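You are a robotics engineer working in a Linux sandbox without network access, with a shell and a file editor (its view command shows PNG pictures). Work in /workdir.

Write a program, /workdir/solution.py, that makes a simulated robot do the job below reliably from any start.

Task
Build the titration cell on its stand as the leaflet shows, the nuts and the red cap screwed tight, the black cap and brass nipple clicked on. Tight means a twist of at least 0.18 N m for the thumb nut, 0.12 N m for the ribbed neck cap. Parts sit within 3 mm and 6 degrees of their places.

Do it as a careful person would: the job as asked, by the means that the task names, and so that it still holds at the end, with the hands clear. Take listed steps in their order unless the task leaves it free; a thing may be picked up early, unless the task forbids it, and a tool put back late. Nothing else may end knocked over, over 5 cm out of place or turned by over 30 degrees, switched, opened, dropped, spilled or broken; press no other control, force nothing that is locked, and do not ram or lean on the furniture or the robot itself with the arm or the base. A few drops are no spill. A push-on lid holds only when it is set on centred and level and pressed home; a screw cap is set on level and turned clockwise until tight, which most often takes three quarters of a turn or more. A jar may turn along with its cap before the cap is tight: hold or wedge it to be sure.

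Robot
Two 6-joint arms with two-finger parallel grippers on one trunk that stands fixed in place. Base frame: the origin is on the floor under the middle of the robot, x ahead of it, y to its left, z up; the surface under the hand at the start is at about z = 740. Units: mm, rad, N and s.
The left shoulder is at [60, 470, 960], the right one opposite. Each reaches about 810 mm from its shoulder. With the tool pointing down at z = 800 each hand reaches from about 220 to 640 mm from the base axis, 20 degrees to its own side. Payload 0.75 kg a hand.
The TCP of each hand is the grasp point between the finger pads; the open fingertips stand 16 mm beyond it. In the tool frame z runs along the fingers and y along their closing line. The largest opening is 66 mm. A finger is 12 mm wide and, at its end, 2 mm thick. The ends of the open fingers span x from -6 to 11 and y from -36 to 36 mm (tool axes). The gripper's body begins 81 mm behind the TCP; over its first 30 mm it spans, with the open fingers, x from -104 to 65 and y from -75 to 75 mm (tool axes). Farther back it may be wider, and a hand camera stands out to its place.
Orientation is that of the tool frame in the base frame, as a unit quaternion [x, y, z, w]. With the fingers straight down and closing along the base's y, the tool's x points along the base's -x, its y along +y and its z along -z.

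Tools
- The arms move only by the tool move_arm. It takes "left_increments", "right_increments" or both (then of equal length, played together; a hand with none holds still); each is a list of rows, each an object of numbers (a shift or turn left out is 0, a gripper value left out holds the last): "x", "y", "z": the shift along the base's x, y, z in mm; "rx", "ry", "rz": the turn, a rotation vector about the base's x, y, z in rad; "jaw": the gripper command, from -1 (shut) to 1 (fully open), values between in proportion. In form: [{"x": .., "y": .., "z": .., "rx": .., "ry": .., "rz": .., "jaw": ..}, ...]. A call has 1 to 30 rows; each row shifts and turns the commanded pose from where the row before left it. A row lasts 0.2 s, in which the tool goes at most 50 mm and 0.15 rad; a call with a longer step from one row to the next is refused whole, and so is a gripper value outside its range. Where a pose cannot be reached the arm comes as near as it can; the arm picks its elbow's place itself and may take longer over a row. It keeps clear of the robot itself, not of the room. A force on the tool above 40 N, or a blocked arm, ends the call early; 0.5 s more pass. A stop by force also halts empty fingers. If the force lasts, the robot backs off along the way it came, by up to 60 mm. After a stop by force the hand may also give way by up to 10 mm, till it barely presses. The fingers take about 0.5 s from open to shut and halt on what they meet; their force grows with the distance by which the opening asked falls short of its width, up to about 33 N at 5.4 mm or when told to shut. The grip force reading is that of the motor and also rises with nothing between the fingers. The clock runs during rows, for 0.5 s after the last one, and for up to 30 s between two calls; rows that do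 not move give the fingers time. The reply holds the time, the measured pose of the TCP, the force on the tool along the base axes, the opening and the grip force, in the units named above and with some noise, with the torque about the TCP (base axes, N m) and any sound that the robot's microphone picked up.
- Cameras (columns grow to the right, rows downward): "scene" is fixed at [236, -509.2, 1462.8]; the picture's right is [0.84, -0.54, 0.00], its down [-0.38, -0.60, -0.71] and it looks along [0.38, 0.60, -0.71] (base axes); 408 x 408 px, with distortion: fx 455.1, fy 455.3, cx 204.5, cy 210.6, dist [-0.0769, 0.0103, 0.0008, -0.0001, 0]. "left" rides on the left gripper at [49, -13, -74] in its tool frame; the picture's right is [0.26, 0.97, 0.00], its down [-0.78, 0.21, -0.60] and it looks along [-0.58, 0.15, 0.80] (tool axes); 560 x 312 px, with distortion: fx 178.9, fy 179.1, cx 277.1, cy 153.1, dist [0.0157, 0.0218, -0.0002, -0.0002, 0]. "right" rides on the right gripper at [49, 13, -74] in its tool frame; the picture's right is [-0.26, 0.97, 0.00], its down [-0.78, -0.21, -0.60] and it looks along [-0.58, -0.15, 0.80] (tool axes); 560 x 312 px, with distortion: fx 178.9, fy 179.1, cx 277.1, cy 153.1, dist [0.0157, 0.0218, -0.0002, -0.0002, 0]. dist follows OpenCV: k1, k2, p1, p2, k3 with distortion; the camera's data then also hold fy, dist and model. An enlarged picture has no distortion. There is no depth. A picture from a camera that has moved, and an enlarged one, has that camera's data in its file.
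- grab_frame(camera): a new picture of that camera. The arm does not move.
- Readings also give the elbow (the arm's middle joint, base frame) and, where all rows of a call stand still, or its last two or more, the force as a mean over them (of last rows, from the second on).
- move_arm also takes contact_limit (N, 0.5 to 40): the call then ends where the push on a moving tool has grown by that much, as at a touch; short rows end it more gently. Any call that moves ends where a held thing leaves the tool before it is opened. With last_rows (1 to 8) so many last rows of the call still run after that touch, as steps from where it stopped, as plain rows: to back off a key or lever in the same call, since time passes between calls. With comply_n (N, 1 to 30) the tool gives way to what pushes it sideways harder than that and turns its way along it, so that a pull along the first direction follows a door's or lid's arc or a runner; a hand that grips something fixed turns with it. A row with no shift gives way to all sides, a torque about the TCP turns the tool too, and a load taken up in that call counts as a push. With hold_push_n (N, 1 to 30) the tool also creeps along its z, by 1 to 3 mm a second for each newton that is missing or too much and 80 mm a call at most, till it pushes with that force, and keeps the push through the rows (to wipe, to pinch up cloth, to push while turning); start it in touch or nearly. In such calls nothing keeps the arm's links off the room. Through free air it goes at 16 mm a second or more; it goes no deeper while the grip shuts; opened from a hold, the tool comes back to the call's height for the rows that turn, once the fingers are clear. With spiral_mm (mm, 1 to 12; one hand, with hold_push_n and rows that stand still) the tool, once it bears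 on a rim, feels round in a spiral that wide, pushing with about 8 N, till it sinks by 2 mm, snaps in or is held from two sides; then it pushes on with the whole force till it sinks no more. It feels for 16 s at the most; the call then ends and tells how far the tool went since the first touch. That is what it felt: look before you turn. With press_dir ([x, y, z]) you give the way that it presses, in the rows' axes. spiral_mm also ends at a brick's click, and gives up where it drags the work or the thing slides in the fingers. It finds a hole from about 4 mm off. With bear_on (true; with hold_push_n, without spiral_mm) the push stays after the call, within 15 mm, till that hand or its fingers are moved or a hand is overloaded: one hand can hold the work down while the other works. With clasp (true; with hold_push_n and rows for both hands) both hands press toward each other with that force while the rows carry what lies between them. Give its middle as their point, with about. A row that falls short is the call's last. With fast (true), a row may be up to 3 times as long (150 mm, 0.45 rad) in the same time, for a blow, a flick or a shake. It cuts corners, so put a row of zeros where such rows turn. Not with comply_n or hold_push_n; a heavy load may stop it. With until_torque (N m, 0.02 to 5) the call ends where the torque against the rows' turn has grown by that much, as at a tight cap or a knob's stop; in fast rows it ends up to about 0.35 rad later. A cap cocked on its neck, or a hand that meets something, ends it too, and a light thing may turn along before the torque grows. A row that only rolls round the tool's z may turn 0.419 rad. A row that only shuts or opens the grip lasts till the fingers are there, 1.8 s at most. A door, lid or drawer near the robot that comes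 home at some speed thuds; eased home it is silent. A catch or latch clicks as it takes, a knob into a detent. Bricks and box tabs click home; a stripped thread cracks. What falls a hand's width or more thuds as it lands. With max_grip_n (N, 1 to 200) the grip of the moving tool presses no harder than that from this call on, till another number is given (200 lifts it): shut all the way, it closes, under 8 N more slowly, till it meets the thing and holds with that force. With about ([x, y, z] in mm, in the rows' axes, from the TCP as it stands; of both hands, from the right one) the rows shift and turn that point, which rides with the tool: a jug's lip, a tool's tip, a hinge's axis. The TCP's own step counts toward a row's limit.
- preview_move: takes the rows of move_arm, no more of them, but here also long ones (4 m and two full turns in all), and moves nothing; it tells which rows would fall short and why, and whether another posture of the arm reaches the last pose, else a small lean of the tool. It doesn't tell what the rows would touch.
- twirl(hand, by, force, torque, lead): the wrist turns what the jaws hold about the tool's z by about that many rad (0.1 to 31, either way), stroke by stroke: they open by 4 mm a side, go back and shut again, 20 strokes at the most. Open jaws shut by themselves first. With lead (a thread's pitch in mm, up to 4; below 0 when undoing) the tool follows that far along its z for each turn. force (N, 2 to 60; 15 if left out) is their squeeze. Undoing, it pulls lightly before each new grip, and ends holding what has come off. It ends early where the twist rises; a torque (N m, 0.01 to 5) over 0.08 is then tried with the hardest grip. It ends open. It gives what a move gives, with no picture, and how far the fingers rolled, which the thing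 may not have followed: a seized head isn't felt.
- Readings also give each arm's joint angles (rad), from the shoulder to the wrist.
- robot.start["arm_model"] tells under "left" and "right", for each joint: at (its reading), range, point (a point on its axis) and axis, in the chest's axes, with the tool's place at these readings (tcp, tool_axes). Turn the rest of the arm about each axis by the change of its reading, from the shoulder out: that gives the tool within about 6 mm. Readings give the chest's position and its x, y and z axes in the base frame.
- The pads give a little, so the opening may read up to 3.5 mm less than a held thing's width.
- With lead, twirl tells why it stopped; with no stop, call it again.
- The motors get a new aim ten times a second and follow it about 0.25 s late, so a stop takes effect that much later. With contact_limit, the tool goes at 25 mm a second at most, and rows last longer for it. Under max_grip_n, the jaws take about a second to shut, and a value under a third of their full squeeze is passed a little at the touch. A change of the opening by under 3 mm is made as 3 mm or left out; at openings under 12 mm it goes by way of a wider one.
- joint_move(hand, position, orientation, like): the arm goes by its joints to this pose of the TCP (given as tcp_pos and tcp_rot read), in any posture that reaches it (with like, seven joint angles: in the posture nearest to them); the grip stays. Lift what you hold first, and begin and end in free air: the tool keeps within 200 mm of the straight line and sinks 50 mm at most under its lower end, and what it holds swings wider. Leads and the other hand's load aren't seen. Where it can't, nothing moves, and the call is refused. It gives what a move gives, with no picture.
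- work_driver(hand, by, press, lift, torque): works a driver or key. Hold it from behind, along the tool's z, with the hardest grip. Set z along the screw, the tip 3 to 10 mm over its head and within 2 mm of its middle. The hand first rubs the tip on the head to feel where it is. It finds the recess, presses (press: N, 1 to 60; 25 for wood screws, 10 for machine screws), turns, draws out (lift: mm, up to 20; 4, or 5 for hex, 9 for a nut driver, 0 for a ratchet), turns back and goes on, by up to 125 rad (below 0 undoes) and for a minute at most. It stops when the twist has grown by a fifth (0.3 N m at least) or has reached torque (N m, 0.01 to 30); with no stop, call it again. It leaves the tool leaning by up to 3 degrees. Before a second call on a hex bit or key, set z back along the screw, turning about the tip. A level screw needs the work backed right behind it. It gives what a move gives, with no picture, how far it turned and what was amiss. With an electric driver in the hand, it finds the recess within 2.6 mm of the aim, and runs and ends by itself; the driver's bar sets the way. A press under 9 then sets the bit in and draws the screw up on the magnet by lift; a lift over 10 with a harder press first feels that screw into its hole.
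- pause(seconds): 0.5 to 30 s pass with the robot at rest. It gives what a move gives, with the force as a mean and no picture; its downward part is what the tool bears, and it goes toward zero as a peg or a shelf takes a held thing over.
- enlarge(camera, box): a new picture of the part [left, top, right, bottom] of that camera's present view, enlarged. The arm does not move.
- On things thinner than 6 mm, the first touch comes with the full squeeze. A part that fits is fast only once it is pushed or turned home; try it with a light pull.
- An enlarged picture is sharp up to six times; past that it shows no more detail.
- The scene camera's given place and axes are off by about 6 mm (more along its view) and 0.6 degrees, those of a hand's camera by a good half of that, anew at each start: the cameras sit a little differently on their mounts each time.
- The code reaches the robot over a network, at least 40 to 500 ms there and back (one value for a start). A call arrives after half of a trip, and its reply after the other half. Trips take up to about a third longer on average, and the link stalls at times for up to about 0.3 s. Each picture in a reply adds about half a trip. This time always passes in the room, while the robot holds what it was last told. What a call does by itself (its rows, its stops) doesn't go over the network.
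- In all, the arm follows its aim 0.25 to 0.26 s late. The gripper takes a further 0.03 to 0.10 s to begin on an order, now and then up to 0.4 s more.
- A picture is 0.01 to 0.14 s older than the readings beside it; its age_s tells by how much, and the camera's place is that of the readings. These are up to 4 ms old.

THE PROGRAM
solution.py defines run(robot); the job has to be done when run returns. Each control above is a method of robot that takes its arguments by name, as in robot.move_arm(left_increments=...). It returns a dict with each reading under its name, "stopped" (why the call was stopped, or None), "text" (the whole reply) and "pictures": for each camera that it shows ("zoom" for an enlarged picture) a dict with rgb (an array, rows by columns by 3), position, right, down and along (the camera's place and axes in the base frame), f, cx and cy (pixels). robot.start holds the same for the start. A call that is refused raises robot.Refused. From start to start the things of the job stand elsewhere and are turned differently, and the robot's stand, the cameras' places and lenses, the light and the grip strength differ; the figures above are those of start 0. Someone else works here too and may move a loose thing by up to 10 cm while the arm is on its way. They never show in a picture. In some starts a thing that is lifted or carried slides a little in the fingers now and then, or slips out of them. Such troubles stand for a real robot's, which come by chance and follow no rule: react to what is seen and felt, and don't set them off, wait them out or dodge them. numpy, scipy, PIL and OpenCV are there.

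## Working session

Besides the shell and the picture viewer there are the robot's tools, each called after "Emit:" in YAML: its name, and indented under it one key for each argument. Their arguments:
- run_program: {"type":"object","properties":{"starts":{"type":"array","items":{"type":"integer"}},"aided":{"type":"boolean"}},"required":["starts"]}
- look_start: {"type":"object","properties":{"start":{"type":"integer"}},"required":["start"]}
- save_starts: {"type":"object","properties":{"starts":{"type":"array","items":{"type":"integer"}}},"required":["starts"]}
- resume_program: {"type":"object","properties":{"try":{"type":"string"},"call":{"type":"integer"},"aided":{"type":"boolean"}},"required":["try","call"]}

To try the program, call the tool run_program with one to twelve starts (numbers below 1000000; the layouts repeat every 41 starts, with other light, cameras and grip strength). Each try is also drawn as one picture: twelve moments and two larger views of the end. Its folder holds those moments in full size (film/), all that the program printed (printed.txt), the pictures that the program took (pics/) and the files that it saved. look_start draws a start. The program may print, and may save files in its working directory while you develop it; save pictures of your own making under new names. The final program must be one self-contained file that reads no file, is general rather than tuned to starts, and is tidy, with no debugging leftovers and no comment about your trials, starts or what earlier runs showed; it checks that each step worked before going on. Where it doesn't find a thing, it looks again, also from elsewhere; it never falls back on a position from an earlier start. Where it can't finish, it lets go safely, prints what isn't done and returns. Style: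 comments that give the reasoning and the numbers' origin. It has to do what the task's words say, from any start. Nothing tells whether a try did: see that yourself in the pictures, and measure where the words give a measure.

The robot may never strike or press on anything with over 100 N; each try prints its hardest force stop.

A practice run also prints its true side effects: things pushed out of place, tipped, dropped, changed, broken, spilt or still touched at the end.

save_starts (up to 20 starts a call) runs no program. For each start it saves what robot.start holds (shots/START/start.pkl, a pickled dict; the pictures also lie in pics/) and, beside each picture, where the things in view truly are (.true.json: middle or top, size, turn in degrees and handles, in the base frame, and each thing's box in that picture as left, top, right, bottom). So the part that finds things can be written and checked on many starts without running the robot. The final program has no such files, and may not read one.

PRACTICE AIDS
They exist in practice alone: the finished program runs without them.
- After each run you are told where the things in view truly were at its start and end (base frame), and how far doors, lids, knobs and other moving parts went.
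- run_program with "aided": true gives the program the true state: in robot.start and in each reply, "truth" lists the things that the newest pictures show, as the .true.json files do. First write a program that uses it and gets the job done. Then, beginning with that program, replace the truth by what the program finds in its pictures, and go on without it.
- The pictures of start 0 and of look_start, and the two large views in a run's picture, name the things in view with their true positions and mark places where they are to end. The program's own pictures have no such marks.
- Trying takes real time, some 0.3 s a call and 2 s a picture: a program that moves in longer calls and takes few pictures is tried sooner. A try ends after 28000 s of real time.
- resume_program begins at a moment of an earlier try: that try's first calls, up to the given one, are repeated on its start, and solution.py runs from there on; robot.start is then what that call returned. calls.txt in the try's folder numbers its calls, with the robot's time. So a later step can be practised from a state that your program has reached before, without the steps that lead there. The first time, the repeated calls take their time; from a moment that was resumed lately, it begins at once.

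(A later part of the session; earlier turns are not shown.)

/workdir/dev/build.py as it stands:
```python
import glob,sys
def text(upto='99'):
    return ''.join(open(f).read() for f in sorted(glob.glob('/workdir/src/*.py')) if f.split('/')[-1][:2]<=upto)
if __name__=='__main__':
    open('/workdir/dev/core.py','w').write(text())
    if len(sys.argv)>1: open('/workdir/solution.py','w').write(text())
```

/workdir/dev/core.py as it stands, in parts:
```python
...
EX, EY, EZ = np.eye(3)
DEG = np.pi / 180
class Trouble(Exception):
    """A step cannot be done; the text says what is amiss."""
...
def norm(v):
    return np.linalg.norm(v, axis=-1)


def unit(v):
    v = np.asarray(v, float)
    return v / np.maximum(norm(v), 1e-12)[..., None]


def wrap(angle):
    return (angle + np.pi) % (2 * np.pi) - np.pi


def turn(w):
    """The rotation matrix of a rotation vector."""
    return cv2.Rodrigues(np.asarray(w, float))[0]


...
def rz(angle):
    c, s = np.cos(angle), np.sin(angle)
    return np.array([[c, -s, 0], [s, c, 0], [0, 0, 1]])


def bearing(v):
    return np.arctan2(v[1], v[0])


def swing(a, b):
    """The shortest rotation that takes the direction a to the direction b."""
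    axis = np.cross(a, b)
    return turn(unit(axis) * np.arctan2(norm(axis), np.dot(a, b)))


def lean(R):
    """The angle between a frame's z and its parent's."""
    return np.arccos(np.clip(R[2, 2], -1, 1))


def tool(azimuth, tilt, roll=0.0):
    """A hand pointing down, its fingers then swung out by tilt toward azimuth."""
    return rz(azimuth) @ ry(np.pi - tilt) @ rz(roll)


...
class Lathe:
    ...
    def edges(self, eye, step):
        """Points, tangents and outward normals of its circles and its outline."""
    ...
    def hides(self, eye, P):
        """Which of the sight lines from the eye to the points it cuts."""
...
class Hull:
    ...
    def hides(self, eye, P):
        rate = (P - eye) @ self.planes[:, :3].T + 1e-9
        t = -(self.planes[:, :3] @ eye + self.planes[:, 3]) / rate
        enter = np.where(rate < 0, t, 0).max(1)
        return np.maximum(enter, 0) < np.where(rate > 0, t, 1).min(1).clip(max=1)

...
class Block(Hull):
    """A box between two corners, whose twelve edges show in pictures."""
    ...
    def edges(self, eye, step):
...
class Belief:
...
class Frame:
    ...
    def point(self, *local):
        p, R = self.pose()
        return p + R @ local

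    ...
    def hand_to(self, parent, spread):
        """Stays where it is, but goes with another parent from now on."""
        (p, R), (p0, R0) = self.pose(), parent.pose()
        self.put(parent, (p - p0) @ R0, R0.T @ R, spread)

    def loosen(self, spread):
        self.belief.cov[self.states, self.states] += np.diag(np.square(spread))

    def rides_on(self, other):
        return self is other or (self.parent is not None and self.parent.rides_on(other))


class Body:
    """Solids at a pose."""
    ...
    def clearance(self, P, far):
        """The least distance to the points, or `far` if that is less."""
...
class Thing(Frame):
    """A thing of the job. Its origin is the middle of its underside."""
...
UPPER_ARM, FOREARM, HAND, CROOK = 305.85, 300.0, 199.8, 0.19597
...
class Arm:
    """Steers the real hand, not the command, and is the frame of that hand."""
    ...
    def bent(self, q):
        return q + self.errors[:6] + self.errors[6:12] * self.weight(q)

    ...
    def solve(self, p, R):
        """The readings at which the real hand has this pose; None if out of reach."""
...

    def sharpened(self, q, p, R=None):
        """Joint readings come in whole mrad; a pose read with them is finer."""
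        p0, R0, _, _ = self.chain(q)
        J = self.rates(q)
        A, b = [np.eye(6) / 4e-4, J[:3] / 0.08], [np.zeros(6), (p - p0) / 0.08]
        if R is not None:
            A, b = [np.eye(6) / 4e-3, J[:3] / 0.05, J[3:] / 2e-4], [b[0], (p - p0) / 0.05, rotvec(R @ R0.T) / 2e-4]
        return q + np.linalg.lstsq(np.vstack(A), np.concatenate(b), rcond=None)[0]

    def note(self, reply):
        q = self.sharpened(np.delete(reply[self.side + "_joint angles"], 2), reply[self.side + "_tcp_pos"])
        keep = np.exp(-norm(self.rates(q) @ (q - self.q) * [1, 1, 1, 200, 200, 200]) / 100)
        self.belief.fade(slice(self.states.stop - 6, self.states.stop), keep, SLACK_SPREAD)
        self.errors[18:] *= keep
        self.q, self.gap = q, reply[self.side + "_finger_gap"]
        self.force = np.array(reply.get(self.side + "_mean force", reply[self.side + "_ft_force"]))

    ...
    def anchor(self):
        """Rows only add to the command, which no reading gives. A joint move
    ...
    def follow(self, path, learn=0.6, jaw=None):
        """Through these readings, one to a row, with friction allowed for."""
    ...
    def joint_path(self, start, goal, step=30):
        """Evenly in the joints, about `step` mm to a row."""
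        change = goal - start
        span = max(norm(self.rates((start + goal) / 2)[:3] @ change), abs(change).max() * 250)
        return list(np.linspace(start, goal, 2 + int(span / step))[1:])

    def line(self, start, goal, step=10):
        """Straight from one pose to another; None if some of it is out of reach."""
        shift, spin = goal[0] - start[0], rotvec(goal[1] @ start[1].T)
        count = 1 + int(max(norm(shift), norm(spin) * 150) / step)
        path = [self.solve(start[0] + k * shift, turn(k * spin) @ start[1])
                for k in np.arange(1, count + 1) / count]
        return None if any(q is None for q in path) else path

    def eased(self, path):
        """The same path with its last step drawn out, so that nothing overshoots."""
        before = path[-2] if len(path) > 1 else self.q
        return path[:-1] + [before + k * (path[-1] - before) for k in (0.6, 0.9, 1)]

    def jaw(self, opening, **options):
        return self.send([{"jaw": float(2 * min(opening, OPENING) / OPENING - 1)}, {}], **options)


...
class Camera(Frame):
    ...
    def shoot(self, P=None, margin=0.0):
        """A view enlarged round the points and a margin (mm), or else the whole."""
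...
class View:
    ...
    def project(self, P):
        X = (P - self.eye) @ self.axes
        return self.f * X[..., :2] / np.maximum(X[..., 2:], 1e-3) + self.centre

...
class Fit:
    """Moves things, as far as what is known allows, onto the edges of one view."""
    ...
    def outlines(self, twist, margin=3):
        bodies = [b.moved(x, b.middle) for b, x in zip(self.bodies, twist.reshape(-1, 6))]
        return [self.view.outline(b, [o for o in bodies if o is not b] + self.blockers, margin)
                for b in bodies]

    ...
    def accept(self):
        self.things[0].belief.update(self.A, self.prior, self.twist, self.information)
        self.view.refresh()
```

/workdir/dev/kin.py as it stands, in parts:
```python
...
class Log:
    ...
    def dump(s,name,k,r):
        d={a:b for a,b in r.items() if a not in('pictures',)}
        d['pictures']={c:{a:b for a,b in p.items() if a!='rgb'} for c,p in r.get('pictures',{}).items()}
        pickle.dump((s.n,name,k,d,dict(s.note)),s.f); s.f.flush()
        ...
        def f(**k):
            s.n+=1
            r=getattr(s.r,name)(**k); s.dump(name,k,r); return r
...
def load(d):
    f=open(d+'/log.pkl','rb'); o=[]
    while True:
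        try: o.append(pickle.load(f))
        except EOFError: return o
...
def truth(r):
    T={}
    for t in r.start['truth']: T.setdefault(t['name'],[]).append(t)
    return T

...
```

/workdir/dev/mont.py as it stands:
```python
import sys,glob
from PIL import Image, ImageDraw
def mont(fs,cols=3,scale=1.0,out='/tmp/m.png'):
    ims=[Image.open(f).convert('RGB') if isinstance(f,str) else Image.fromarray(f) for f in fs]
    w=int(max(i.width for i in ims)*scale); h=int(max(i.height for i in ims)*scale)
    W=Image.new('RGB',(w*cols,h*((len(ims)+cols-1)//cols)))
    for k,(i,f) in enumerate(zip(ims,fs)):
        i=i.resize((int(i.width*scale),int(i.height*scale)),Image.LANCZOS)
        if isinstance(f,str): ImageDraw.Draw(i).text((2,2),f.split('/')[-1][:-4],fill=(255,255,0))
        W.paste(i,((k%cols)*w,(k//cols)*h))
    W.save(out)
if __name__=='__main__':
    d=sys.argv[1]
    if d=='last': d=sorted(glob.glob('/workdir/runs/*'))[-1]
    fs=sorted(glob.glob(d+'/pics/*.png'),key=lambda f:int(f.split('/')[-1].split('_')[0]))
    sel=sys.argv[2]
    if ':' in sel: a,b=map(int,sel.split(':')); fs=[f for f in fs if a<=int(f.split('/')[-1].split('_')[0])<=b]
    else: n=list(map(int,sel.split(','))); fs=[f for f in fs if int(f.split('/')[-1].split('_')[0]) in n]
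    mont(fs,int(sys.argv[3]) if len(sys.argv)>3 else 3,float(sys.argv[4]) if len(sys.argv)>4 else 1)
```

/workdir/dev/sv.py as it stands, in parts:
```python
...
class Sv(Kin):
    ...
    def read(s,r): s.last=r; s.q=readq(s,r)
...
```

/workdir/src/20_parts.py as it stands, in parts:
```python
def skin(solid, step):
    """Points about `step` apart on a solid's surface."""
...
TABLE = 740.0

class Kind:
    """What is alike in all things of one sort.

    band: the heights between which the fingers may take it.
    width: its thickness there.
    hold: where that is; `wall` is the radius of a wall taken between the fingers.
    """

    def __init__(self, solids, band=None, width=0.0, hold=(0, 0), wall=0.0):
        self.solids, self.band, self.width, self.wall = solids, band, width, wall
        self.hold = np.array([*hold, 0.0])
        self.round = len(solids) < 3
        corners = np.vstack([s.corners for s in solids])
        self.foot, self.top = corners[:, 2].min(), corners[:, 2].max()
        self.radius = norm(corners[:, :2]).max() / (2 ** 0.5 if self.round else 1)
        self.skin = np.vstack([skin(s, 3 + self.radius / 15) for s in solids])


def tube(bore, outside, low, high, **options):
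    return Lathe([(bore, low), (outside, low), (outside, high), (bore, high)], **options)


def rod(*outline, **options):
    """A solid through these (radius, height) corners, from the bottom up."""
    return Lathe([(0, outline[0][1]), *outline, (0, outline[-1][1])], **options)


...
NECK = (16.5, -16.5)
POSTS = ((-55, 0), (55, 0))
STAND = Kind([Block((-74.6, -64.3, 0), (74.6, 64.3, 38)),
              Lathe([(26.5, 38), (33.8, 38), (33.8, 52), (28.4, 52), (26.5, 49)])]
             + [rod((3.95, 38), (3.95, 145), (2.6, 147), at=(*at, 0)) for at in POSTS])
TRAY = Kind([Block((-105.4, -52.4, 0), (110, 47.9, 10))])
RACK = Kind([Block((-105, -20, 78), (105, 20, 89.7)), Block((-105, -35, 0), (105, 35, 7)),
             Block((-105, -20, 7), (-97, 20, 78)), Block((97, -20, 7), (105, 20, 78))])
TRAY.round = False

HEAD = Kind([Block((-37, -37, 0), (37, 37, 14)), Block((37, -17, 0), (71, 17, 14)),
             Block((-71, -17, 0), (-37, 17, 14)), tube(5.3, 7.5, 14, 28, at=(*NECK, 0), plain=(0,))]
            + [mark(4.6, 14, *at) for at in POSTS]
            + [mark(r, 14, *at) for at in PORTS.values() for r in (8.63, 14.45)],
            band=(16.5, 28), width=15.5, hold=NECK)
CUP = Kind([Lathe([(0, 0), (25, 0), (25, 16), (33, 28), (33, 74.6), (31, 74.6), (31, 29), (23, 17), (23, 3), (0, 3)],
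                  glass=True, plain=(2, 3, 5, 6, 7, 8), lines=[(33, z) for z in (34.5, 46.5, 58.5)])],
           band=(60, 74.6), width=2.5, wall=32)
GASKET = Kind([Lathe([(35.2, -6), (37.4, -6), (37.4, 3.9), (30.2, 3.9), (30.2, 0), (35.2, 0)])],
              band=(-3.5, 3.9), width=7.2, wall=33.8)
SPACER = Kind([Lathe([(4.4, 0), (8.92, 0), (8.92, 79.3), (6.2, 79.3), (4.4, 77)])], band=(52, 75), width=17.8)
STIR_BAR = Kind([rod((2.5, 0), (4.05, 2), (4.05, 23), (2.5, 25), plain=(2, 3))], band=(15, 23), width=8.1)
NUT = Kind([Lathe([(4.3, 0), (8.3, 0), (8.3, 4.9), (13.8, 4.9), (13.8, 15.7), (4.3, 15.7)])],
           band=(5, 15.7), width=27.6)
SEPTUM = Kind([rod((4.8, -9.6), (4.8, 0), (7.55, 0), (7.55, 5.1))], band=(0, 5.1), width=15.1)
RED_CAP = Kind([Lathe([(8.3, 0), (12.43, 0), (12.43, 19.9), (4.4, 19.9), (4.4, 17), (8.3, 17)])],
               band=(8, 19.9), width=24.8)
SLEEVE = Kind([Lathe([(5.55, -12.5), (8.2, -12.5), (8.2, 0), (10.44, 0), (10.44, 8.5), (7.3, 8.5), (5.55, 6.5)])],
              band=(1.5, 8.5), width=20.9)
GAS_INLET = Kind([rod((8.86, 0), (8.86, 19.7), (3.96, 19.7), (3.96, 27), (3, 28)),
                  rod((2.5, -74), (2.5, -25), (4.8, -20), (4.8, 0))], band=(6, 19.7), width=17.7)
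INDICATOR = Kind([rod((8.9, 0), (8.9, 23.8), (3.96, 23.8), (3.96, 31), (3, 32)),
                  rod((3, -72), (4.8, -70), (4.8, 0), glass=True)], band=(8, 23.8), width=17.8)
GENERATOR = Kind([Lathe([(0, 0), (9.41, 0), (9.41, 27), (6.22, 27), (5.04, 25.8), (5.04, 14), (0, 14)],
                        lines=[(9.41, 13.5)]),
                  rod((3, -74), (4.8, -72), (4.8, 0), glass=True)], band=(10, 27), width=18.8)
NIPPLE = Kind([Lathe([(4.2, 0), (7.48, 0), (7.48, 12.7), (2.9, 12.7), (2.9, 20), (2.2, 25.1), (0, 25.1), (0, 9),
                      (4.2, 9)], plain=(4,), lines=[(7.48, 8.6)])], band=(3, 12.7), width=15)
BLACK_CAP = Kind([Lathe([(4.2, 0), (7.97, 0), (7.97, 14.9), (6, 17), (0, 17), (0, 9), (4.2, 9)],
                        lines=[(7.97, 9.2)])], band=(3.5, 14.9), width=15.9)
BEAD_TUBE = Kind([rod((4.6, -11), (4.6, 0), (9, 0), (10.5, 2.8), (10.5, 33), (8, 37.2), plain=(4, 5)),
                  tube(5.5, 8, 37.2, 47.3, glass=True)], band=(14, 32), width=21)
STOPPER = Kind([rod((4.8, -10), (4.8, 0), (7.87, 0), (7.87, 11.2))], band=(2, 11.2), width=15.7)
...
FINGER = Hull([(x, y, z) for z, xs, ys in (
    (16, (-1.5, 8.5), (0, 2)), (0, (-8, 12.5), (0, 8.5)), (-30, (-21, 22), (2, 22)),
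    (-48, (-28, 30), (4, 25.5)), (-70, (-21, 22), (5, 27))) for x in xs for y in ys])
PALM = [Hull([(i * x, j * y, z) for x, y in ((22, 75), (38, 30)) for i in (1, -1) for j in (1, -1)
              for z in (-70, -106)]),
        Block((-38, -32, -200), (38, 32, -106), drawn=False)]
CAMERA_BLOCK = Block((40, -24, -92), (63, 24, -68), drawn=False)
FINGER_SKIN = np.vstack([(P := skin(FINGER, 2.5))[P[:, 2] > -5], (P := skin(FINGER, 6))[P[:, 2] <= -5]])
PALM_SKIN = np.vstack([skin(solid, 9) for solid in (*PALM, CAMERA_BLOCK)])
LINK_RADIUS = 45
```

View /tmp/m.png

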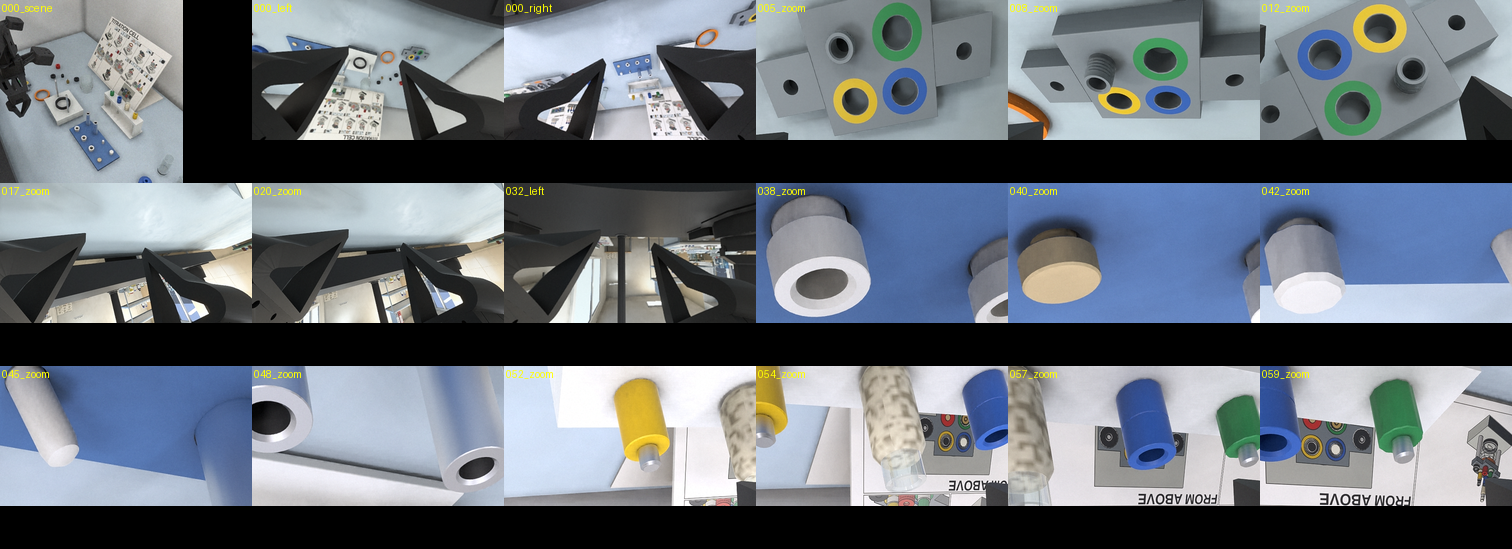

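```bash
cd /workdir; python3 - <<'E'
import re
s=open('src/20_parts.py').read()
a=s.index('class Kind:'); b=s.index('def tube(')
s=s[:a]+'''class Grip:
    """Where the fingers take a thing.

    band: the heights between which they may hold it.  width: its thickness there.
    at: the upright line that they close on.  wall: or the radius of a wall round
    that line.  along: the one azimuth that flat faces leave to the hand.
    """

    def __init__(self, band, width, at=(0, 0), wall=0.0, along=None):
        self.band, self.width, self.at, self.wall, self.along = band, width, at, wall, along

    def poses(self, azimuth, tilt):
        """The hand in the thing's axes: the fingers' lowest corner at the foot of
        the band, and the middle of the pads (x = 3.5) on the line."""
        low, high = self.band
        middle, R = (low + min(high, low + 16)) / 2, tool(azimuth, tilt)
        deep = 16 - (middle - low - 5 * np.sin(tilt)) / np.cos(tilt)
        return [(np.array([*self.at, middle]) - R @ [3.5, y, deep], R) for y in {self.wall, -self.wall}]


class Kind:
    """What is alike in all things of one sort. keyed: its turn about z matters."""

    def __init__(self, solids, grip=None, keyed=False):
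        self.solids, self.grip, self.keyed = solids, grip, keyed
        self.skin = np.vstack([skin(s, 3 + np.ptp(s.corners[:, 0]) / 30) for s in solids])
        self.foot, self.top = self.skin[:, 2].min(), self.skin[:, 2].max()
        self.radius = norm(self.skin[:, :2]).max()


'''+s[b:]
s=re.sub(r'band=(\([^)]*\)), width=([\d.]+)(, wall=[\d.]+)?\)',lambda m:'Grip(%s, %s%s))'%(m[1],m[2],m[3] or ''),s)
s=s.replace('band=(16.5, 28), width=15.5, hold=NECK)','Grip((16.5, 28), 15.5, at=NECK), keyed=True)\nEAR = Grip((2, 14), 34, at=(-61, 0), along=0.0)')
s=s.replace("for at in POSTS])\nTRAY","for at in POSTS],\n             Grip((41, 52), 7.3, wall=30.15), keyed=True)\nTRAY").replace("47.9, 10))])","47.9, 10))], keyed=True)").replace("(105, 20, 78))])\nTRAY.round = False\n","(105, 20, 78))], keyed=True)\n")
s=s.replace('''        Block((-38, -32, -200), (38, 32, -106), drawn=False)]
CAMERA_BLOCK = Block((40, -24, -92), (63, 24, -68), drawn=False)''','''        Block((-38, -32, -200), (38, 32, -106), drawn=False),
        Block((-104, -30, -150), (-38, 30, -92), drawn=False),
        Block((40, -24, -92), (63, 24, -68), drawn=False)]''').replace("(*PALM, CAMERA_BLOCK)","PALM").replace("LINK_RADIUS = 45\n","LINK = rod((45, -45), (45, 345), drawn=False)\n")
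open('src/20_parts.py','w').write(s)
s=open('src/40_arm.py').read()
s=s.replace('''    def sharpened(self''','''    def bodies(self, q=None):
        """Its two fingers, its palm and its two links."""
        q = self.q if q is None else q
        (p, R), joints = self.pose(q), self.chain(self.bent(q))[3][1:4]
        return ([Body([FINGER], p + s * R[:, 1] * self.gap / 2, R * [1, s, 1]) for s in (1, -1)] + [Body(PALM, p, R)]
                + [Body([LINK], a, swing(EZ, unit(b - a))) for a, b in zip(joints, joints[1:])])

    def sharpened(self''')
open('src/40_arm.py','w').write(s)
E
cat > src/60_bench.py <<'E'


# ----------------------------------------------------------------------------
# The bench: what stands where, how a hand gets somewhere, where to look from.
# ----------------------------------------------------------------------------

def compose(a, b):
    return a[0] + a[1] @ b[0], a[1] @ b[1]


def inverse(a):
    return -a[0] @ a[1], a[1].T


def raised(pose, height):
    return pose[0] + height * EZ, pose[1]


class Room:
    """What one hand, and what it carries, has to keep clear of."""
    # The robot keeps its arms apart by their readings, which may be this far off.
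    ARMS_APART = 25

    def __init__(self, bench, arm, skip=(), also=()):
        self.arm = arm
        things = [t for t in bench.things if t not in skip]
        self.standing = [t.body() for t in things if not t.rides_on(arm)]
        self.other = arm.other.bodies() + list(also)
        self.cargo = [t.kind.skin @ t.R.T + t.p for t in things if t.parent is arm]

    def left(self, q, gap=None, far=25.0):
        """The clearance at these joint readings, if it is under `far`."""
        arm, aside = self.arm, EY * (self.arm.gap if gap is None else gap) / 2
        p, R = arm.pose(q)
        P = np.vstack([FINGER_SKIN + aside, FINGER_SKIN * [1, -1, 1] - aside, PALM_SKIN, *self.cargo]) @ R.T + p
        forearm = np.linspace(*arm.chain(arm.bent(q))[3][2:4], 8)
        far = min(far, P[:, 2].min() - TABLE, P[:, 0].min() - 150)
        for bodies, extra in ((self.standing, 0), (self.other, self.ARMS_APART)):
            for body in bodies:
                if norm(body.middle - p) < body.size + 280:
                    far = body.clearance(P, far + extra) - extra
                if body.corners[:, 2].max() > forearm[:, 2].min() - 100:
                    far = body.clearance(forearm, far + extra + LINK.radius) - extra - LINK.radius
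        return far


def strain(q):
    """How awkward a posture is, counted like mm of clearance: a nearly straight
    elbow, and a nearly straight wrist, whose two rolls then race each other."""
    return 12 * max(0, 0.65 - (q[2] - CROOK)) + 15 * max(0, 0.35 - abs(q[4])) + 0.5 * abs(q[3])


class Bench:
    def __init__(self, robot):
        self.robot, self.belief, self.things = robot, Belief(), []
        self.left, self.right = self.arms = [Arm(robot, self.belief, side) for side in ("left", "right")]
        self.left.other, self.right.other = self.right, self.left
        self.scene = Camera(robot, self.belief, "scene")
        for arm in self.arms:
            arm.camera = Camera(robot, self.belief, arm.side, arm)
            arm.anchor()

    def add(self, name, kind, parent, p, R, spread):
        thing = Thing(self.belief, name, kind)
        thing.put(parent, p, R, spread)
        self.things.append(thing)
        return thing

    # --- moving ---

    def rest(self, arm):
        """High up at its own side, clear of the other arm's work."""
        return arm.solve(np.array([330, -arm.sign * 330, 1020.0]), tool(arm.sign * 0.5, 0.2))

    def shaft(self, arm, room, q):
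        """Ways straight up from a posture, by rising height, that are no tighter than it."""
        ways, start, least = [[q]], arm.pose(q), min(room.left(q) - 2.5, 12)
        for height in (30, 60, 100, 150, 210):
            last = arm.pose(ways[-1][-1])
            # Where the arm is too short to rise straight, the hand draws back as it rises.
            for back in (0, 20, 50):
                goal = last[0] + back * unit(arm.shoulder - last[0]) * [1, 1, 0]
                leg = arm.line(last, (np.r_[goal[:2], start[0][2] + height], start[1]), 12)
                if leg and min(room.left(s) for s in leg) > least:
                    ways.append(ways[-1] + leg)
                    break
            else:
                break
        return ways

    def go(self, arm, goal, jaw=None):
        """Up as far as need be, across with 18 mm to spare, and down to the goal."""
        room, best = Room(self, arm), (2.0, None)
        gap = max(arm.gap, jaw or 0)

        def routes():
            yield [arm.q], [], [goal]
            ups, downs = self.shaft(arm, room, arm.q), self.shaft(arm, room, goal)
            pairs = sorted(itertools.product(ups, downs), key=lambda pair: len(pair[0]) + len(pair[1]))
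            yield from ((up, [], down) for up, down in pairs[1:])
            yield from ((up, [self.rest(arm)], down) for up, down in pairs)

        for up, via, down in routes():
            stops, spare = [up[-1], *via, down[-1]], 18.0
            across = [q for a, b in zip(stops, stops[1:]) for q in arm.joint_path(a, b, 25)]
            for q in [up[-1], *across[::-1]]:
                spare = room.left(q, gap, spare)
                if spare <= best[0]:
                    break
            else:
                best = spare, (up, across, down)
                if spare >= 18:
                    break
        if best[1] is None:
            raise Trouble("the %s arm has no free way" % arm.side)
        up, across, down = best[1]
        if len(up) > 1:
            arm.follow(up[1:], learn=0)
        arm.follow(arm.eased(across), jaw=jaw)
        if len(down) > 1:
            arm.follow(arm.eased(down[-2::-1]))

    def park(self, arm):
        if abs(arm.q - self.rest(arm)).max() > 0.1:
            self.go(arm, self.rest(arm))

    # --- looking ---

    def blockers(self, camera, skip=()):
        found = [t.body() for t in self.things if t not in skip]
        for arm in self.arms:
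            found += arm.bodies()[:2 if arm is camera.parent else None]
        return found

    def vantage(self, arm, target, bodies, radius, unlike=(), also=(), near=190):
        """Goes where its camera sees most of the bodies within `radius` of the
        target, from a side unlike the given sight lines. False if nowhere."""
        room, camera, options = Room(self, arm, also=also), arm.camera, []
        blockers = [b for b in room.standing + room.other[:5] if norm(b.middle - target) < b.size + 250]
        # The target lies above the middle of the picture, clear of the fingers.
        sight = camera.R @ unit([0, -0.45, 1])
        for swung, tilt, distance in itertools.product(
                (0, -0.35, 0.35, -0.7, 0.7), (0.2, 0.45, 0.7, 0.9, 1.1), (near, near + 45, near + 100)):
            R = tool(bearing(target - arm.shoulder) + swung, tilt)
            q = arm.solve(target - R @ (camera.p + sight * distance), R)
            if q is not None:
                novelty = min([norm(np.cross(R @ sight, unit(line))) for line in unlike] + [0.9])
                worth = novelty * np.sin(tilt + 0.5) * (near / distance) ** 0.5 - 0.02 * strain(q)
                options.append((worth - 0.03 * abs(q - arm.q).max(), q, target - R @ sight * distance))
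        best, best_q = 0.0, None
        for worth, q, eye in sorted(options, key=lambda option: -option[0]):
            if worth > best and room.left(q) >= 22:
                share = 1.0
                for body in bodies:
                    P, _, N = body.edges(eye, 2 + radius / 10)
                    P = (P + 0.3 * N)[norm(P - target) < radius]
                    P = P[~body.hides(eye, P)]
                    count = len(P)
                    for blocker in blockers:
                        P = P[~blocker.hides(eye, P)]
                    share *= (len(P) + 1) / (count + 1)
                if worth * share > best:
                    best, best_q = worth * share, q
        if best_q is not None:
            self.go(arm, best_q)
        return best_q is not None

    def fit(self, view, *things):
        """Lays the things on the view. True, and learnt from, if the first is there."""
        fit = Fit(view, things, self.blockers(view.camera, things)).run()
        good = fit.count[0] >= 12 and fit.support[0] > 0.4
        if good:
            fit.accept()
        return good
E
cat > src/80_skills.py <<'E'


# ----------------------------------------------------------------------------
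# Handling: taking a part, and setting it into its seat.
# ----------------------------------------------------------------------------

class Seat:
    """Where a part belongs on another, and how far above that it comes free."""

    def __init__(self, base, at, entry):
        self.base, self.at, self.entry = base, np.array(at, float), entry

    def pose(self, spin=0.0):
        return self.base.point(*self.at), rz(bearing(self.base.pose()[1][:, 0]) + spin)


class Hands(Bench):
    TILTS = np.array([0, 10, 20, 28, 35, 42, 50, 57]) * DEG
    SWINGS = np.array([0, 12, -12, 25, -25, 40, -40, 55, -55, 75, -75]) * DEG

    def ease(self, room, pose, gap, rise):
        """How good a place for the hand is: clearance up to 6 mm, less strain."""
        arm = room.arm
        low, high = arm.solve(*pose), arm.solve(*raised(pose, rise))
        if low is None or high is None:
            return -np.inf
        spare = room.left(low, gap, 6.0)
        return (spare if spare > 1 else 10 * spare - 9) - max(strain(low), strain(high))

    def grasps(self, arm, thing, grip, tilt, rise):
        """Ways to take a thing at this tilt: their ease, and the hand in the thing's axes."""
        room, pose = Room(self, arm, skip=[] if thing.kind.keyed else [thing]), thing.pose()
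        ahead = bearing(thing.point(*grip.at, 0) - arm.shoulder) - bearing(pose[1][:, 0])
        return [(self.ease(room, compose(pose, hand), grip.width + 10, rise) - 0.5 * abs(wrap(azimuth - ahead)), hand)
                for azimuth in (ahead + self.SWINGS if grip.along is None else [grip.along])
                for hand in grip.poses(azimuth, tilt)]

    def setting(self, arm, thing, seat, hand):
        """The best turn of a thing in its seat for a hand that holds it so, and its ease."""
        room, pose = Room(self, arm, skip=[thing]), seat.pose()
        ahead = bearing(pose[0] - arm.shoulder) - bearing(pose[1] @ hand[1][:, 1]) + np.pi / 2
        return max((self.ease(room, compose(seat.pose(ahead + swung), hand), thing.kind.grip.width + 8,
                              seat.entry + 25) - 0.5 * abs(swung), ahead + swung)
                   for swung in ([wrap(-ahead)] if thing.kind.keyed else self.SWINGS))

    def plan(self, thing, seat, arms, tilts):
        """The arm and the grasp that suit both the taking and the setting best."""
        options = []
        for arm, tilt in itertools.product(arms, tilts):
            grasps = sorted(self.grasps(arm, thing, thing.kind.grip, tilt, 30 - thing.kind.foot), key=lambda g: -g[0])
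            for ease, hand in grasps[:None if thing.kind.keyed else 1 + (thing.kind.grip.wall > 0)]:
                if ease > -20:
                    options.append((ease + self.setting(arm, thing, seat, hand)[0] - 2 * tilt, arm, hand))
        ease, arm, hand = max(options, key=lambda option: option[0], default=(-np.inf, None, None))
        self.log("plan", thing.name, ease, arm and arm.side, hand and lean(-hand[1]) / DEG)
        if ease < -30:
            raise Trouble("no hand can bring the %s to its place" % thing.name)
        return arm, hand

    def steer(self, arm, goal, step=4.0, learn=0.6):
        path = arm.line(arm.pose(), goal, step)
        if path is None:
            raise Trouble("the %s hand cannot reach its goal" % arm.side)
        arm.follow(path, learn)
        return arm.pose()[0] - goal[0]

    def settle(self, arm, goal, within, tries=5):
        """Comes to rest within so many mm, sideways, of the goal, and not much above it."""
        for _ in range(tries):
            miss = self.steer(arm, goal)
            self.log("   settle", miss, arm.force)
            if norm(miss[:2]) < within and miss[2] < 1.2:
                return True
        return False

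    def see(self, camera, thing, *others):
        return self.fit(camera.shoot(thing.body().corners, 10), thing, *others)

    def grasp(self, arm, thing, grip, hand):
        """Brings the fingers down round the thing and shuts them. False if it wasn't there."""
        rise = min(max(thing.kind.top - grip.band[0] + 25, 40), 60)
        while rise > 25 and arm.solve(*raised(compose(thing.pose(), hand), rise)) is None:
            rise -= 8
        self.go(arm, arm.solve(*raised(compose(thing.pose(), hand), rise)), jaw=grip.width + 10)
        thing.loosen([2, 2, 0, 0, 0, 0.02 * thing.kind.keyed])
        if not self.see(arm.camera, thing):
            return False
        self.steer(arm, raised(compose(thing.pose(), hand), 18), 8)
        if not self.see(arm.camera, thing):
            return False
        goal = compose(thing.pose(), hand)
        self.settle(arm, raised(goal, 12), 1.5, 3)
        self.steer(arm, raised(goal, 3))
        self.settle(arm, goal, 1.2, 3)
        arm.jaw(0)
        self.log("grasped", thing.name, arm.gap, grip.width, arm.pose()[0] - goal[0], arm.force)
        return grip.width - 4.5 < arm.gap < grip.width + 3

    def take(self, arm, thing, hand):
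        if not self.grasp(arm, thing, thing.kind.grip, hand):
            raise Trouble("missed the " + thing.name)
        thing.hand_to(arm, [1, 0.3, 1, 0.015, 0.03, 0.015])
        # The pads have drawn it to the middle between them.
        held = thing.p + thing.R @ [*thing.kind.grip.at, thing.kind.grip.band[0] + 4]
        thing.p[1] -= held[1] - np.sign(held[1]) * thing.kind.grip.wall
        self.steer(arm, raised(arm.pose(), 28 - thing.kind.foot), 6, learn=0.3)
        self.log("lifted", arm.gap, arm.force)

    def hand_for(self, thing, seat, spin, height):
        """The hand's pose that has the held thing so high over its seat."""
        return compose(raised(seat.pose(spin), height), inverse((thing.p, thing.R)))

    def cell(self, seat, skip):
        """The seat's own part, and what else of the cell stands near it."""
        chain, base = [], seat.base
        while base is not None:
            chain, base = chain + [base], base.parent
        return chain

    def line_up(self, arm, thing, seat):
        """Holds the thing just over its seat, measured from two sides. Returns its turn."""
        spin = self.setting(arm, thing, seat, inverse((thing.p, thing.R)))[1]
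        self.park(arm.other)
        self.go(arm, arm.solve(*self.hand_for(thing, seat, spin, seat.entry + 14)))
        mouth = seat.pose()[0] + (seat.entry + thing.kind.foot + 7) * EZ
        radius = thing.kind.radius + 22
        around = np.array([mouth, thing.point(0, 0, min(thing.kind.top, 20))])
        seated = arm.bodies(arm.solve(*self.hand_for(thing, seat, spin, 0)))
        self.vantage(arm.other, mouth, [thing.body(), seat.base.body()], radius,
                     [mouth - arm.camera.pose()[0]], seated)
        thing.loosen([1.5, 0.1, 1.5, 0.005, 0.03, 0.005])
        chain = self.cell(seat, thing)
        chain[-1].loosen([1.5, 1.5, 0, 0, 0, 0.015])
        for camera in (arm.other.camera, arm.camera):
            view = camera.shoot(around, radius)
            self.fit(view, *chain)
            self.fit(view, thing)
        return spin

    def lower(self, arm, thing, seat, spin, press=6.0):
        """Feels its way down. Returns how high over its seat the thing stays."""
        self.settle(arm, self.hand_for(thing, seat, spin, seat.entry + 7), 0.8)
        free, height = arm.force[2], seat.entry + 7
        while True:
            above = thing.pose()[0][2] - seat.pose()[0][2]
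            careful = above > seat.entry - 6 or above < 6
            height = min(height, above) - 2.2 if careful else max(above - 16, 4)
            miss = self.steer(arm, self.hand_for(thing, seat, spin, height), learn=0)
            above = thing.pose()[0][2] - seat.pose()[0][2]
            self.log("   lower %.1f %.1f" % (height, above), miss, arm.force)
            if arm.force[2] - free > press or height < above - 6 or above < -3:
                return above

    def release(self, arm, thing, seat, spin):
        arm.jaw(thing.kind.grip.width + 8)
        thing.put(seat.base, seat.at, rz(spin), [0.5, 0.5, 0.5, 0.01, 0.01, 0.01])
        self.steer(arm, raised(arm.pose(), min(thing.kind.top - thing.kind.grip.band[0] + 20, 40)), 5, learn=0.3)
E
cat > dev/harness.py <<'E'
import sys,pickle,os,time
sys.path.insert(0,'/workdir/dev')
import core
from core import *
from kin import Log,truth
np.set_printoptions(precision=1,suppress=True,linewidth=200)
def fmt(a): return '%.2f'%a if isinstance(a,(float,np.floating)) else str(a)
def overlay(view,fit,label):
    sc=1.25; im=cv2.resize(view.image.clip(0,255).astype(np.uint8),None,fx=sc,fy=sc,interpolation=cv2.INTER_CUBIC)
    for (P,T),col in zip(fit.outlines(fit.twist),[(255,0,255)]+[(0,255,0)]*30):
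        for u in view.project(P): cv2.circle(im,tuple(np.round(((u+.5)*sc-.5)*16).astype(int)),12,col,-1,cv2.LINE_AA,4)
    cv2.putText(im,label,(3,im.shape[0]-6),0,.5,(255,255,0),1,cv2.LINE_AA); return im
class Dev:
    nfit=0
    def log(s,*a):
        with open('log.txt','a') as f: print('%d'%s.robot.n,*map(fmt,a),file=f)
    def save(s,name):
        r=s.robot; objs=[s,s.scene,*s.arms,*[a.camera for a in s.arms]]
        for o in objs: o.robot=None
        pickle.dump(s,open('state_%s.pkl'%name,'wb'))
        for o in objs: o.robot=r
        s.log('SAVED',name,'call',r.n)
def restore(path,robot,n=0):
    s=pickle.load(open(path,'rb')); r=Log(robot); r.n=n
    for o in [s,s.scene,*s.arms,*[a.camera for a in s.arms]]: o.robot=r
    for a in s.arms:
        if a.side+'_tcp_pos' in robot.start: a.note(robot.start)
    return s
_run=Fit.run
def run(f,*a,**k):
    t=time.time(); _run(f,*a,**k); r=f.view.camera.robot; Dev.nfit+=1; os.makedirs('fits',exist_ok=True)
    label='%d.%d %s %s %s %s'%(r.n,Dev.nfit,f.view.camera.name,f.things[0].name,' '.join('%.2f'%x for x in f.support[:4]),f.count[:4])
    cv2.imwrite('fits/%04d_%03d.jpg'%(r.n,Dev.nfit),overlay(f.view,f,label)[...,::-1])
    with open('log.txt','a') as o: print(label,'d',f.twist[:3],f.twist[3:6]/DEG,'%.2fs'%(time.time()-t),file=o)
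    return f
Fit.run=run
E
cat > dev/fits.py <<'E'
import sys,glob
from mont import mont
d=sys.argv[1]
d=sorted(glob.glob('/workdir/runs/*'))[-1] if d=='last' else glob.glob('/workdir/runs/%s*'%d)[0]
fs=sorted(glob.glob(d+'/fits/*.jpg')); key=lambda f:int(f.split('/')[-1].split('_')[0])
sel=sys.argv[2]
if ':' in sel: a,b=map(int,sel.split(':')); fs=[f for f in fs if a<=key(f)<=b]
else: n=list(map(int,sel.split(','))); fs=[f for f in fs if key(f) in n]
import cv2
mont([cv2.imread(f)[...,::-1] for f in fs[:int(sys.argv[5]) if len(sys.argv)>5 else 16]],int(sys.argv[3]) if len(sys.argv)>3 else 3,float(sys.argv[4]) if len(sys.argv)>4 else .7)
E
cat > dev/aid.py <<'E'
from harness import *
TRAYP={'sleeve0':(SLEEVE,-82.5,-27.5),'sleeve1':(SLEEVE,-27.5,-27.5),'sleeve2':(SLEEVE,27.5,-27.5),'septum':(SEPTUM,82.5,-27.5),'spacer0':(SPACER,-82.5,27.5),'spacer1':(SPACER,-27.5,27.5),'bar':(STIR_BAR,27.5,27.5),'stopper':(STOPPER,82.5,27.5)}
class Rig(Dev,Hands):
    def setup(s,loose={}):
        T=truth(s.robot); s.t=t={}
        def put(name,kind,c,yaw,sd=1.5): t[name]=s.add(name,kind,None,[c[0],c[1],TABLE-kind.foot],rz(yaw),[sd,sd,.05,0,0,.01*kind.keyed])
        for name,kind in (('stand',STAND),('cup',CUP),('gasket',GASKET),('head',HEAD)):
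            d=T['cell '+name][0]; put(name,kind,d['centre'],d['yaw']*DEG,.4 if name=='stand' else 1.5)
        a,b=np.array(T['septum plug'][0]['centre']),np.array(T['vent stopper'][0]['centre']); yaw=T['septum plug'][0]['yaw']*DEG
        put('tray',TRAY,(a+b)/2-rz(yaw)@[82.5,0,0],yaw)
        for n,(k,x,y) in TRAYP.items(): t[n]=s.add(n,k,t['tray'],[x,y,4-k.foot],np.eye(3),[.5,.5,.2,.015,.015,0])
        a,b=np.array(T['gas inlet'][0]['centre']),np.array(T['indicator electrode'][0]['centre']); put('rack',RACK,(a+b)/2,bearing(b-a))
        for n,k,x in (('gas',GAS_INLET,-75),('gen',GENERATOR,-25),('bead',BEAD_TUBE,25),('ind',INDICATOR,75)): t[n]=s.add(n,k,t['rack'],[x,0,89.7],np.eye(3),[.6,.6,.2,.01,.01,0])
        for n,(k,c) in loose.items(): put(n,k,c,0)
        S=t['stand']; 
        def gov(a,P,tilt,dist,daz,roll):
            c=a.camera; R=tool(bearing(P-a.shoulder)+daz,tilt,roll); p=P-R@(c.p+c.R@unit([0,-.45,1])*dist); q=a.solve(p,R)
            if q is not None and p[2]>930: s.go(a,q); return c.shoot(np.array([P]),95)
        a=s.right; a.follow(a.joint_path(a.q,s.rest(a)))
        for a in s.arms:
            for tilt,daz,roll in ((.1,0,0),(.7,-.4,.5),(.6,.4,-.6),(.3,.3,1.2),(.4,-.3,-1.2),(.75,0,0)):
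                v=gov(a,S.point(0,0,60),tilt,290,daz,roll)
                if v: s.fit(v,S)
            s.park(a)
LOOSE0={'nut0':(NUT,(523.6,317)),'nut1':(NUT,(617,226)),'red':(RED_CAP,(584.1,382.3)),'black':(BLACK_CAP,(569.5,295.3)),'nipple':(NIPPLE,(571.4,236.8))}
E
cat > solution.py <<'E'
import sys; sys.path.insert(0,'/workdir/dev')
from aid import *
def run(robot):
    g=Rig(Log(robot)); g.setup(LOOSE0); t=g.t; S=t['stand']; L=g.left; g.save('cal')
    # drag the stand by its ring
    opts=[(e-2*tilt,h) for tilt in g.TILTS for e,h in g.grasps(L,S,STAND.grip,tilt,50)]
    e,hand=max(opts,key=lambda o:o[0]); g.log('ring',e,hand[0],lean(-hand[1])/DEG)
    if g.grasp(L,S,STAND.grip,hand):
        p,R=S.pose(); goal=compose((np.array([385,60,740.]),R),hand); start=L.pose()
        for k in (.2,.5,1): g.log('drag',g.steer(L,(start[0]+k*(goal[0]-start[0]),start[1]),8,learn=0),L.force)
        L.jaw(17); S.p=L.pose()[0]-R@hand[0]; S.p[2]=740; S.loosen([5,5,0,0,0,.1]); g.steer(L,raised(L.pose(),50),8)
        g.vantage(L,S.point(0,0,50),[S.body()],100,near=260); g.see(L.camera,S); g.log('stand',S.p,bearing(S.R[:,0])/DEG)
    g.park(L); g.save('moved')
    for n,at in (('spacer0',POSTS[0]),('spacer1',POSTS[1])):
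        seat=Seat(S,(*at,38),109); arm,hand=g.plan(t[n],seat,g.arms,g.TILTS); g.take(arm,t[n],hand)
        spin=g.line_up(arm,t[n],seat); g.log('lowered',g.lower(arm,t[n],seat,spin)); g.release(arm,t[n],seat,spin)
        g.park(arm.other); g.park(arm); g.save(n)
E
python3 dev/build.py
```

```text
(no output)
```

Emit:
run_program:
  starts: [0]
  aided: true

```text
start 0: the program ran to its end; ended at 228 s after 117 calls; force stops 0; side effects: none; picture: runs/020_start0/film.png
truly, at the start (base frame, mm): cell stand middle [466.0, 80.0, 813.0], turned -92.0 degrees; cell cup middle [625.0, 138.0, 777.0], turned -81.0 degrees; cell gasket middle [417.0, 219.0, 745.0], turned -93.0 degrees; cell head middle [359.0, 355.0, 754.0], turned -86.0 degrees; spacer middle [514.0, -58.0, 784.0], turned -90.0 degrees; spacer middle [514.0, -113.0, 784.0], turned -90.0 degrees; small stir bar middle [514.0, -168.0, 756.0], turned -90.0 degrees; joint sleeve middle [459.0, -58.0, 754.0], turned -90.0 degrees; joint sleeve middle [459.0, -113.0, 754.0], turned -90.0 degrees; joint sleeve middle [459.0, -168.0, 754.0], turned -90.0 degrees; septum plug middle [459.0, -223.0, 751.0], turned -90.0 degrees; generator electrode middle [653.0, -80.0, 806.0], turned -90.0 degrees; indicator electrode middle [653.0, -180.0, 810.0], turned -90.0 degrees; gas inlet middle [653.0, -30.0, 807.0], turned -90.0 degrees; bead tube middle [653.0, -130.0, 848.0], turned -90.0 degrees; vent stopper middle [514.0, -223.0, 754.0], turned -90.0 degrees
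truly, at the end (base frame, mm): cell stand middle [408.0, 74.0, 813.0], turned -92.0 degrees; cell cup middle [625.0, 138.0, 777.0], turned -81.0 degrees; cell gasket middle [417.0, 219.0, 745.0], turned -93.0 degrees; cell head middle [359.0, 355.0, 754.0], turned -86.0 degrees; spacer middle [410.0, 128.0, 820.0], turned -70.0 degrees; spacer middle [405.0, 19.0, 820.0], turned -74.0 degrees; small stir bar middle [514.0, -168.0, 756.0], turned -90.0 degrees; joint sleeve middle [458.0, -58.0, 754.0], turned -90.0 degrees; joint sleeve middle [459.0, -113.0, 754.0], turned -90.0 degrees; joint sleeve middle [459.0, -168.0, 754.0], turned -90.0 degrees; septum plug middle [459.0, -223.0, 751.0], turned -90.0 degrees; generator electrode middle [653.0, -80.0, 806.0], turned -90.0 degrees; indicator electrode middle [653.0, -180.0, 810.0], turned -90.0 degrees; gas inlet middle [653.0, -30.0, 807.0], turned -90.0 degrees; bead tube middle [653.0, -130.0, 848.0], turned -90.0 degrees; vent stopper middle [514.0, -223.0, 754.0], turned -90.0 degrees
```

```bash
cd /workdir; tail -n +10 runs/020_start0/log.txt; python3 dev/fits.py last 28:200 4 .55 24
```

```text
26.10 right stand 0.69 [470] d [-0.4 -0.1  0.3] [ 0.1 -0.1 -0. ] 0.05s
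27 SAVED cal call 27
27 ring 2.38 [ 13.4 -27.1  58.2] 10.00
30.11 left stand 0.73 [364] d [-0.1 -0.2 -0. ] [ 0.1 -0.   0.1] 0.13s
32.12 left stand 0.72 [292] d [0.1 0.1 0.4] [-0. -0. -0.] 0.04s
33    settle [ 3.1 -0.2  1.7] [-2.8  2.3  1.1]
34    settle [ 0.1  1.7 -1.4] [-0.3  0.7  0.9]
35    settle [-1.4  1.3 -1.9] [-4.   4.   1.3]
37    settle [-0.2 -0.8  1. ] [ 0.7 -0.5  1.3]
38 grasped stand 8.00 7.30 [-0.  -0.5  0.5] [-0.4  1.2  4.1]
39 drag [12.1  5.3  0.2] [14.8 -8.2 -6.8]
40 drag [19.  11.7  0.7] [13.9 -0.4 -3.8]
41 drag [22.9 12.7  1.3] [16.4  0.4 -2.6]
46.13 left stand 0.67 [323] d [ 4.7  4.8 -0.1] [-0.2 -0.2 -0.2] 0.17s
46 stand [406.7  74.2 740. ] -92.53
47 SAVED moved call 47
47 plan spacer0 9.37 left 42.00
49.14 left spacer0 0.60 [130] d [-1.   0.4  0.6] [0.2 0.3 0.1] 0.07s
51.15 left spacer0 0.69 [118] d [-0.2 -0.1  0.2] [0. 0. 0.] 0.03s
52    settle [ 0.8 -1.7  2.6] [ 1.1 -0.7  1.9]
53    settle [-0.4  1.4 -2.5] [-0.2  1.5  1.4]
55    settle [-0.4 -1.9  1.4] [-0.5  1.7  1.2]
56    settle [-1.   0.1 -0.9] [-3.3  5.5  0.2]
57 grasped spacer0 16.60 17.80 [-0.5  0.6 -0.9] [-4.9  5.6  1.1]
58 lifted 16.60 [ 2.  -3.6 -3.4]
63.16 right stand 0.66 [40] d [0.6 0.3 0.1] [ 0.  -0.  -0.1] 0.08s
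63.17 right spacer0 0.77 [78] d [ 0.4 -0.6  0.2] [ 0.2 -0.4 -0. ] 0.05s
64.18 left stand 0.60 [32] d [ 0.2 -0.7  0.1] [-0.  -0.  -0.1] 0.09s
64.19 left spacer0 0.75 [89] d [0.3 0.9 0.4] [-0.2 -0.2 -0.2] 0.05s
65    settle [-0.7 -0.4  0.9] [-0.2 -0.6  1.1]
66    settle [-0.   2.9 -1.7] [-2.8  3.5 -1.1]
67    settle [ 0.1 -0.7  1.7] [ 1.4 -2.1 -2.5]
68    settle [-0.3 -0.1 -0.2] [-0.3 -0.4  1.5]
69    lower 113.6 111.9 [-0.1  0.3 -1.7] [-0.7  0.6  1.8]
70    lower 109.7 109.6 [ 0.6 -0.7 -0.1] [ 0.1 -0.1  1.2]
71    lower 107.4 107.0 [ 0.6 -0.6 -0.4] [0.  0.2 1.7]
72    lower 104.8 104.7 [ 0.6 -0.6 -0.1] [ 0.2 -1.   1.5]
73    lower 102.5 101.7 [ 0.3 -1.1 -0.8] [ 0.1 -0.7  2.6]
74    lower 85.7 86.0 [ 0.2 -0.9  0.3] [-0.2  0.   1.8]
75    lower 70.0 70.5 [-0.  -0.8  0.5] [ 0.5 -1.4  1.8]
76    lower 54.5 54.7 [ 0.2 -0.   0.2] [ 0.1 -0.1  1.5]
77    lower 38.7 39.5 [ 0.4 -0.7  0.8] [-1.5  0.4  2.8]
78    lower 23.5 24.4 [-0.2 -0.3  0.9] [ 1.  -0.4  1.9]
79    lower 8.4 7.9 [-0.2 -0.7 -0.4] [-0.8  1.2  2.8]
80    lower 4.0 3.7 [-0.2 -0.6 -0.3] [-0.8  1.7  1.9]
81    lower 1.5 2.7 [ 0.1 -0.7  1.2] [-4.1  2.1  5.3]
82    lower -0.7 2.6 [ 0.3 -0.8  3.3] [-7.3  5.3  9.4]
82 lowered 2.62
88 SAVED spacer0 call 88
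88 plan spacer1 11.28 right 20.00
90.20 right spacer1 0.56 [146] d [0.2 0.2 0.1] [-0.2  0.4 -0. ] 0.07s
92.21 right spacer1 0.59 [143] d [-0.  -0.  -0.2] [-0.2  0.3  0. ] 0.02s
93    settle [-0.8 -1.  -1.4] [-4.9 -3.6  0.7]
95    settle [-0.5  0.5 -0.9] [1.6 0.5 1.2]
96 grasped spacer1 16.70 17.80 [-0.2  0.1 -1.8] [-0.9 -1.   1.2]
97 lifted 16.60 [ 0.6  0.1 -2.6]
101.22 left stand 0.71 [41] d [ 0.3  0.5 -0.1] [0.  0.  0.2] 0.08s
101.23 left spacer1 0.72 [70] d [-0.6  0.6 -0.3] [ 1.1 -1.3 -0. ] 0.05s
102.24 right stand 0.67 [321] d [-0.1  0.3 -0.2] [-0.   0.1  0.3] 0.13s
102.25 right spacer1 0.73 [102] d [-0.  -0.3  0.2] [ 0.  -0.1  0. ] 0.05s
103    settle [ 0.4 -0.2 -3. ] [-6.  -7.2 -3. ]
104    lower 110.8 112.5 [0.9 0.3 1.7] [6.4 6.7 0.2]
105    lower 108.6 109.6 [0.5 0.4 1. ] [6.2 7.  1.5]
106    lower 106.4 107.8 [0.1 0.2 1.4] [5.7 8.4 0.5]
107    lower 104.2 106.0 [-0.   0.   1.8] [1.6 0.8 1.9]
108    lower 102.0 103.9 [0.5 0.1 1.9] [ 0.5 -0.7  2.9]
109    lower 99.8 102.6 [0.6 0.1 2.8] [-0.3  0.2  2.5]
110    lower 86.6 87.9 [0.3 0.1 1.3] [1.6 1.5 1.5]
111    lower 71.9 72.5 [0.2 0.  0.6] [-0.1 -0.5  0.6]
112    lower 56.5 58.3 [0.5 0.3 1.8] [ 1.  -0.6  1.9]
113    lower 42.3 43.9 [0.4 0.1 1.6] [0.8 0.6 3.6]
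113 lowered 43.90
117 SAVED spacer1 call 117
```

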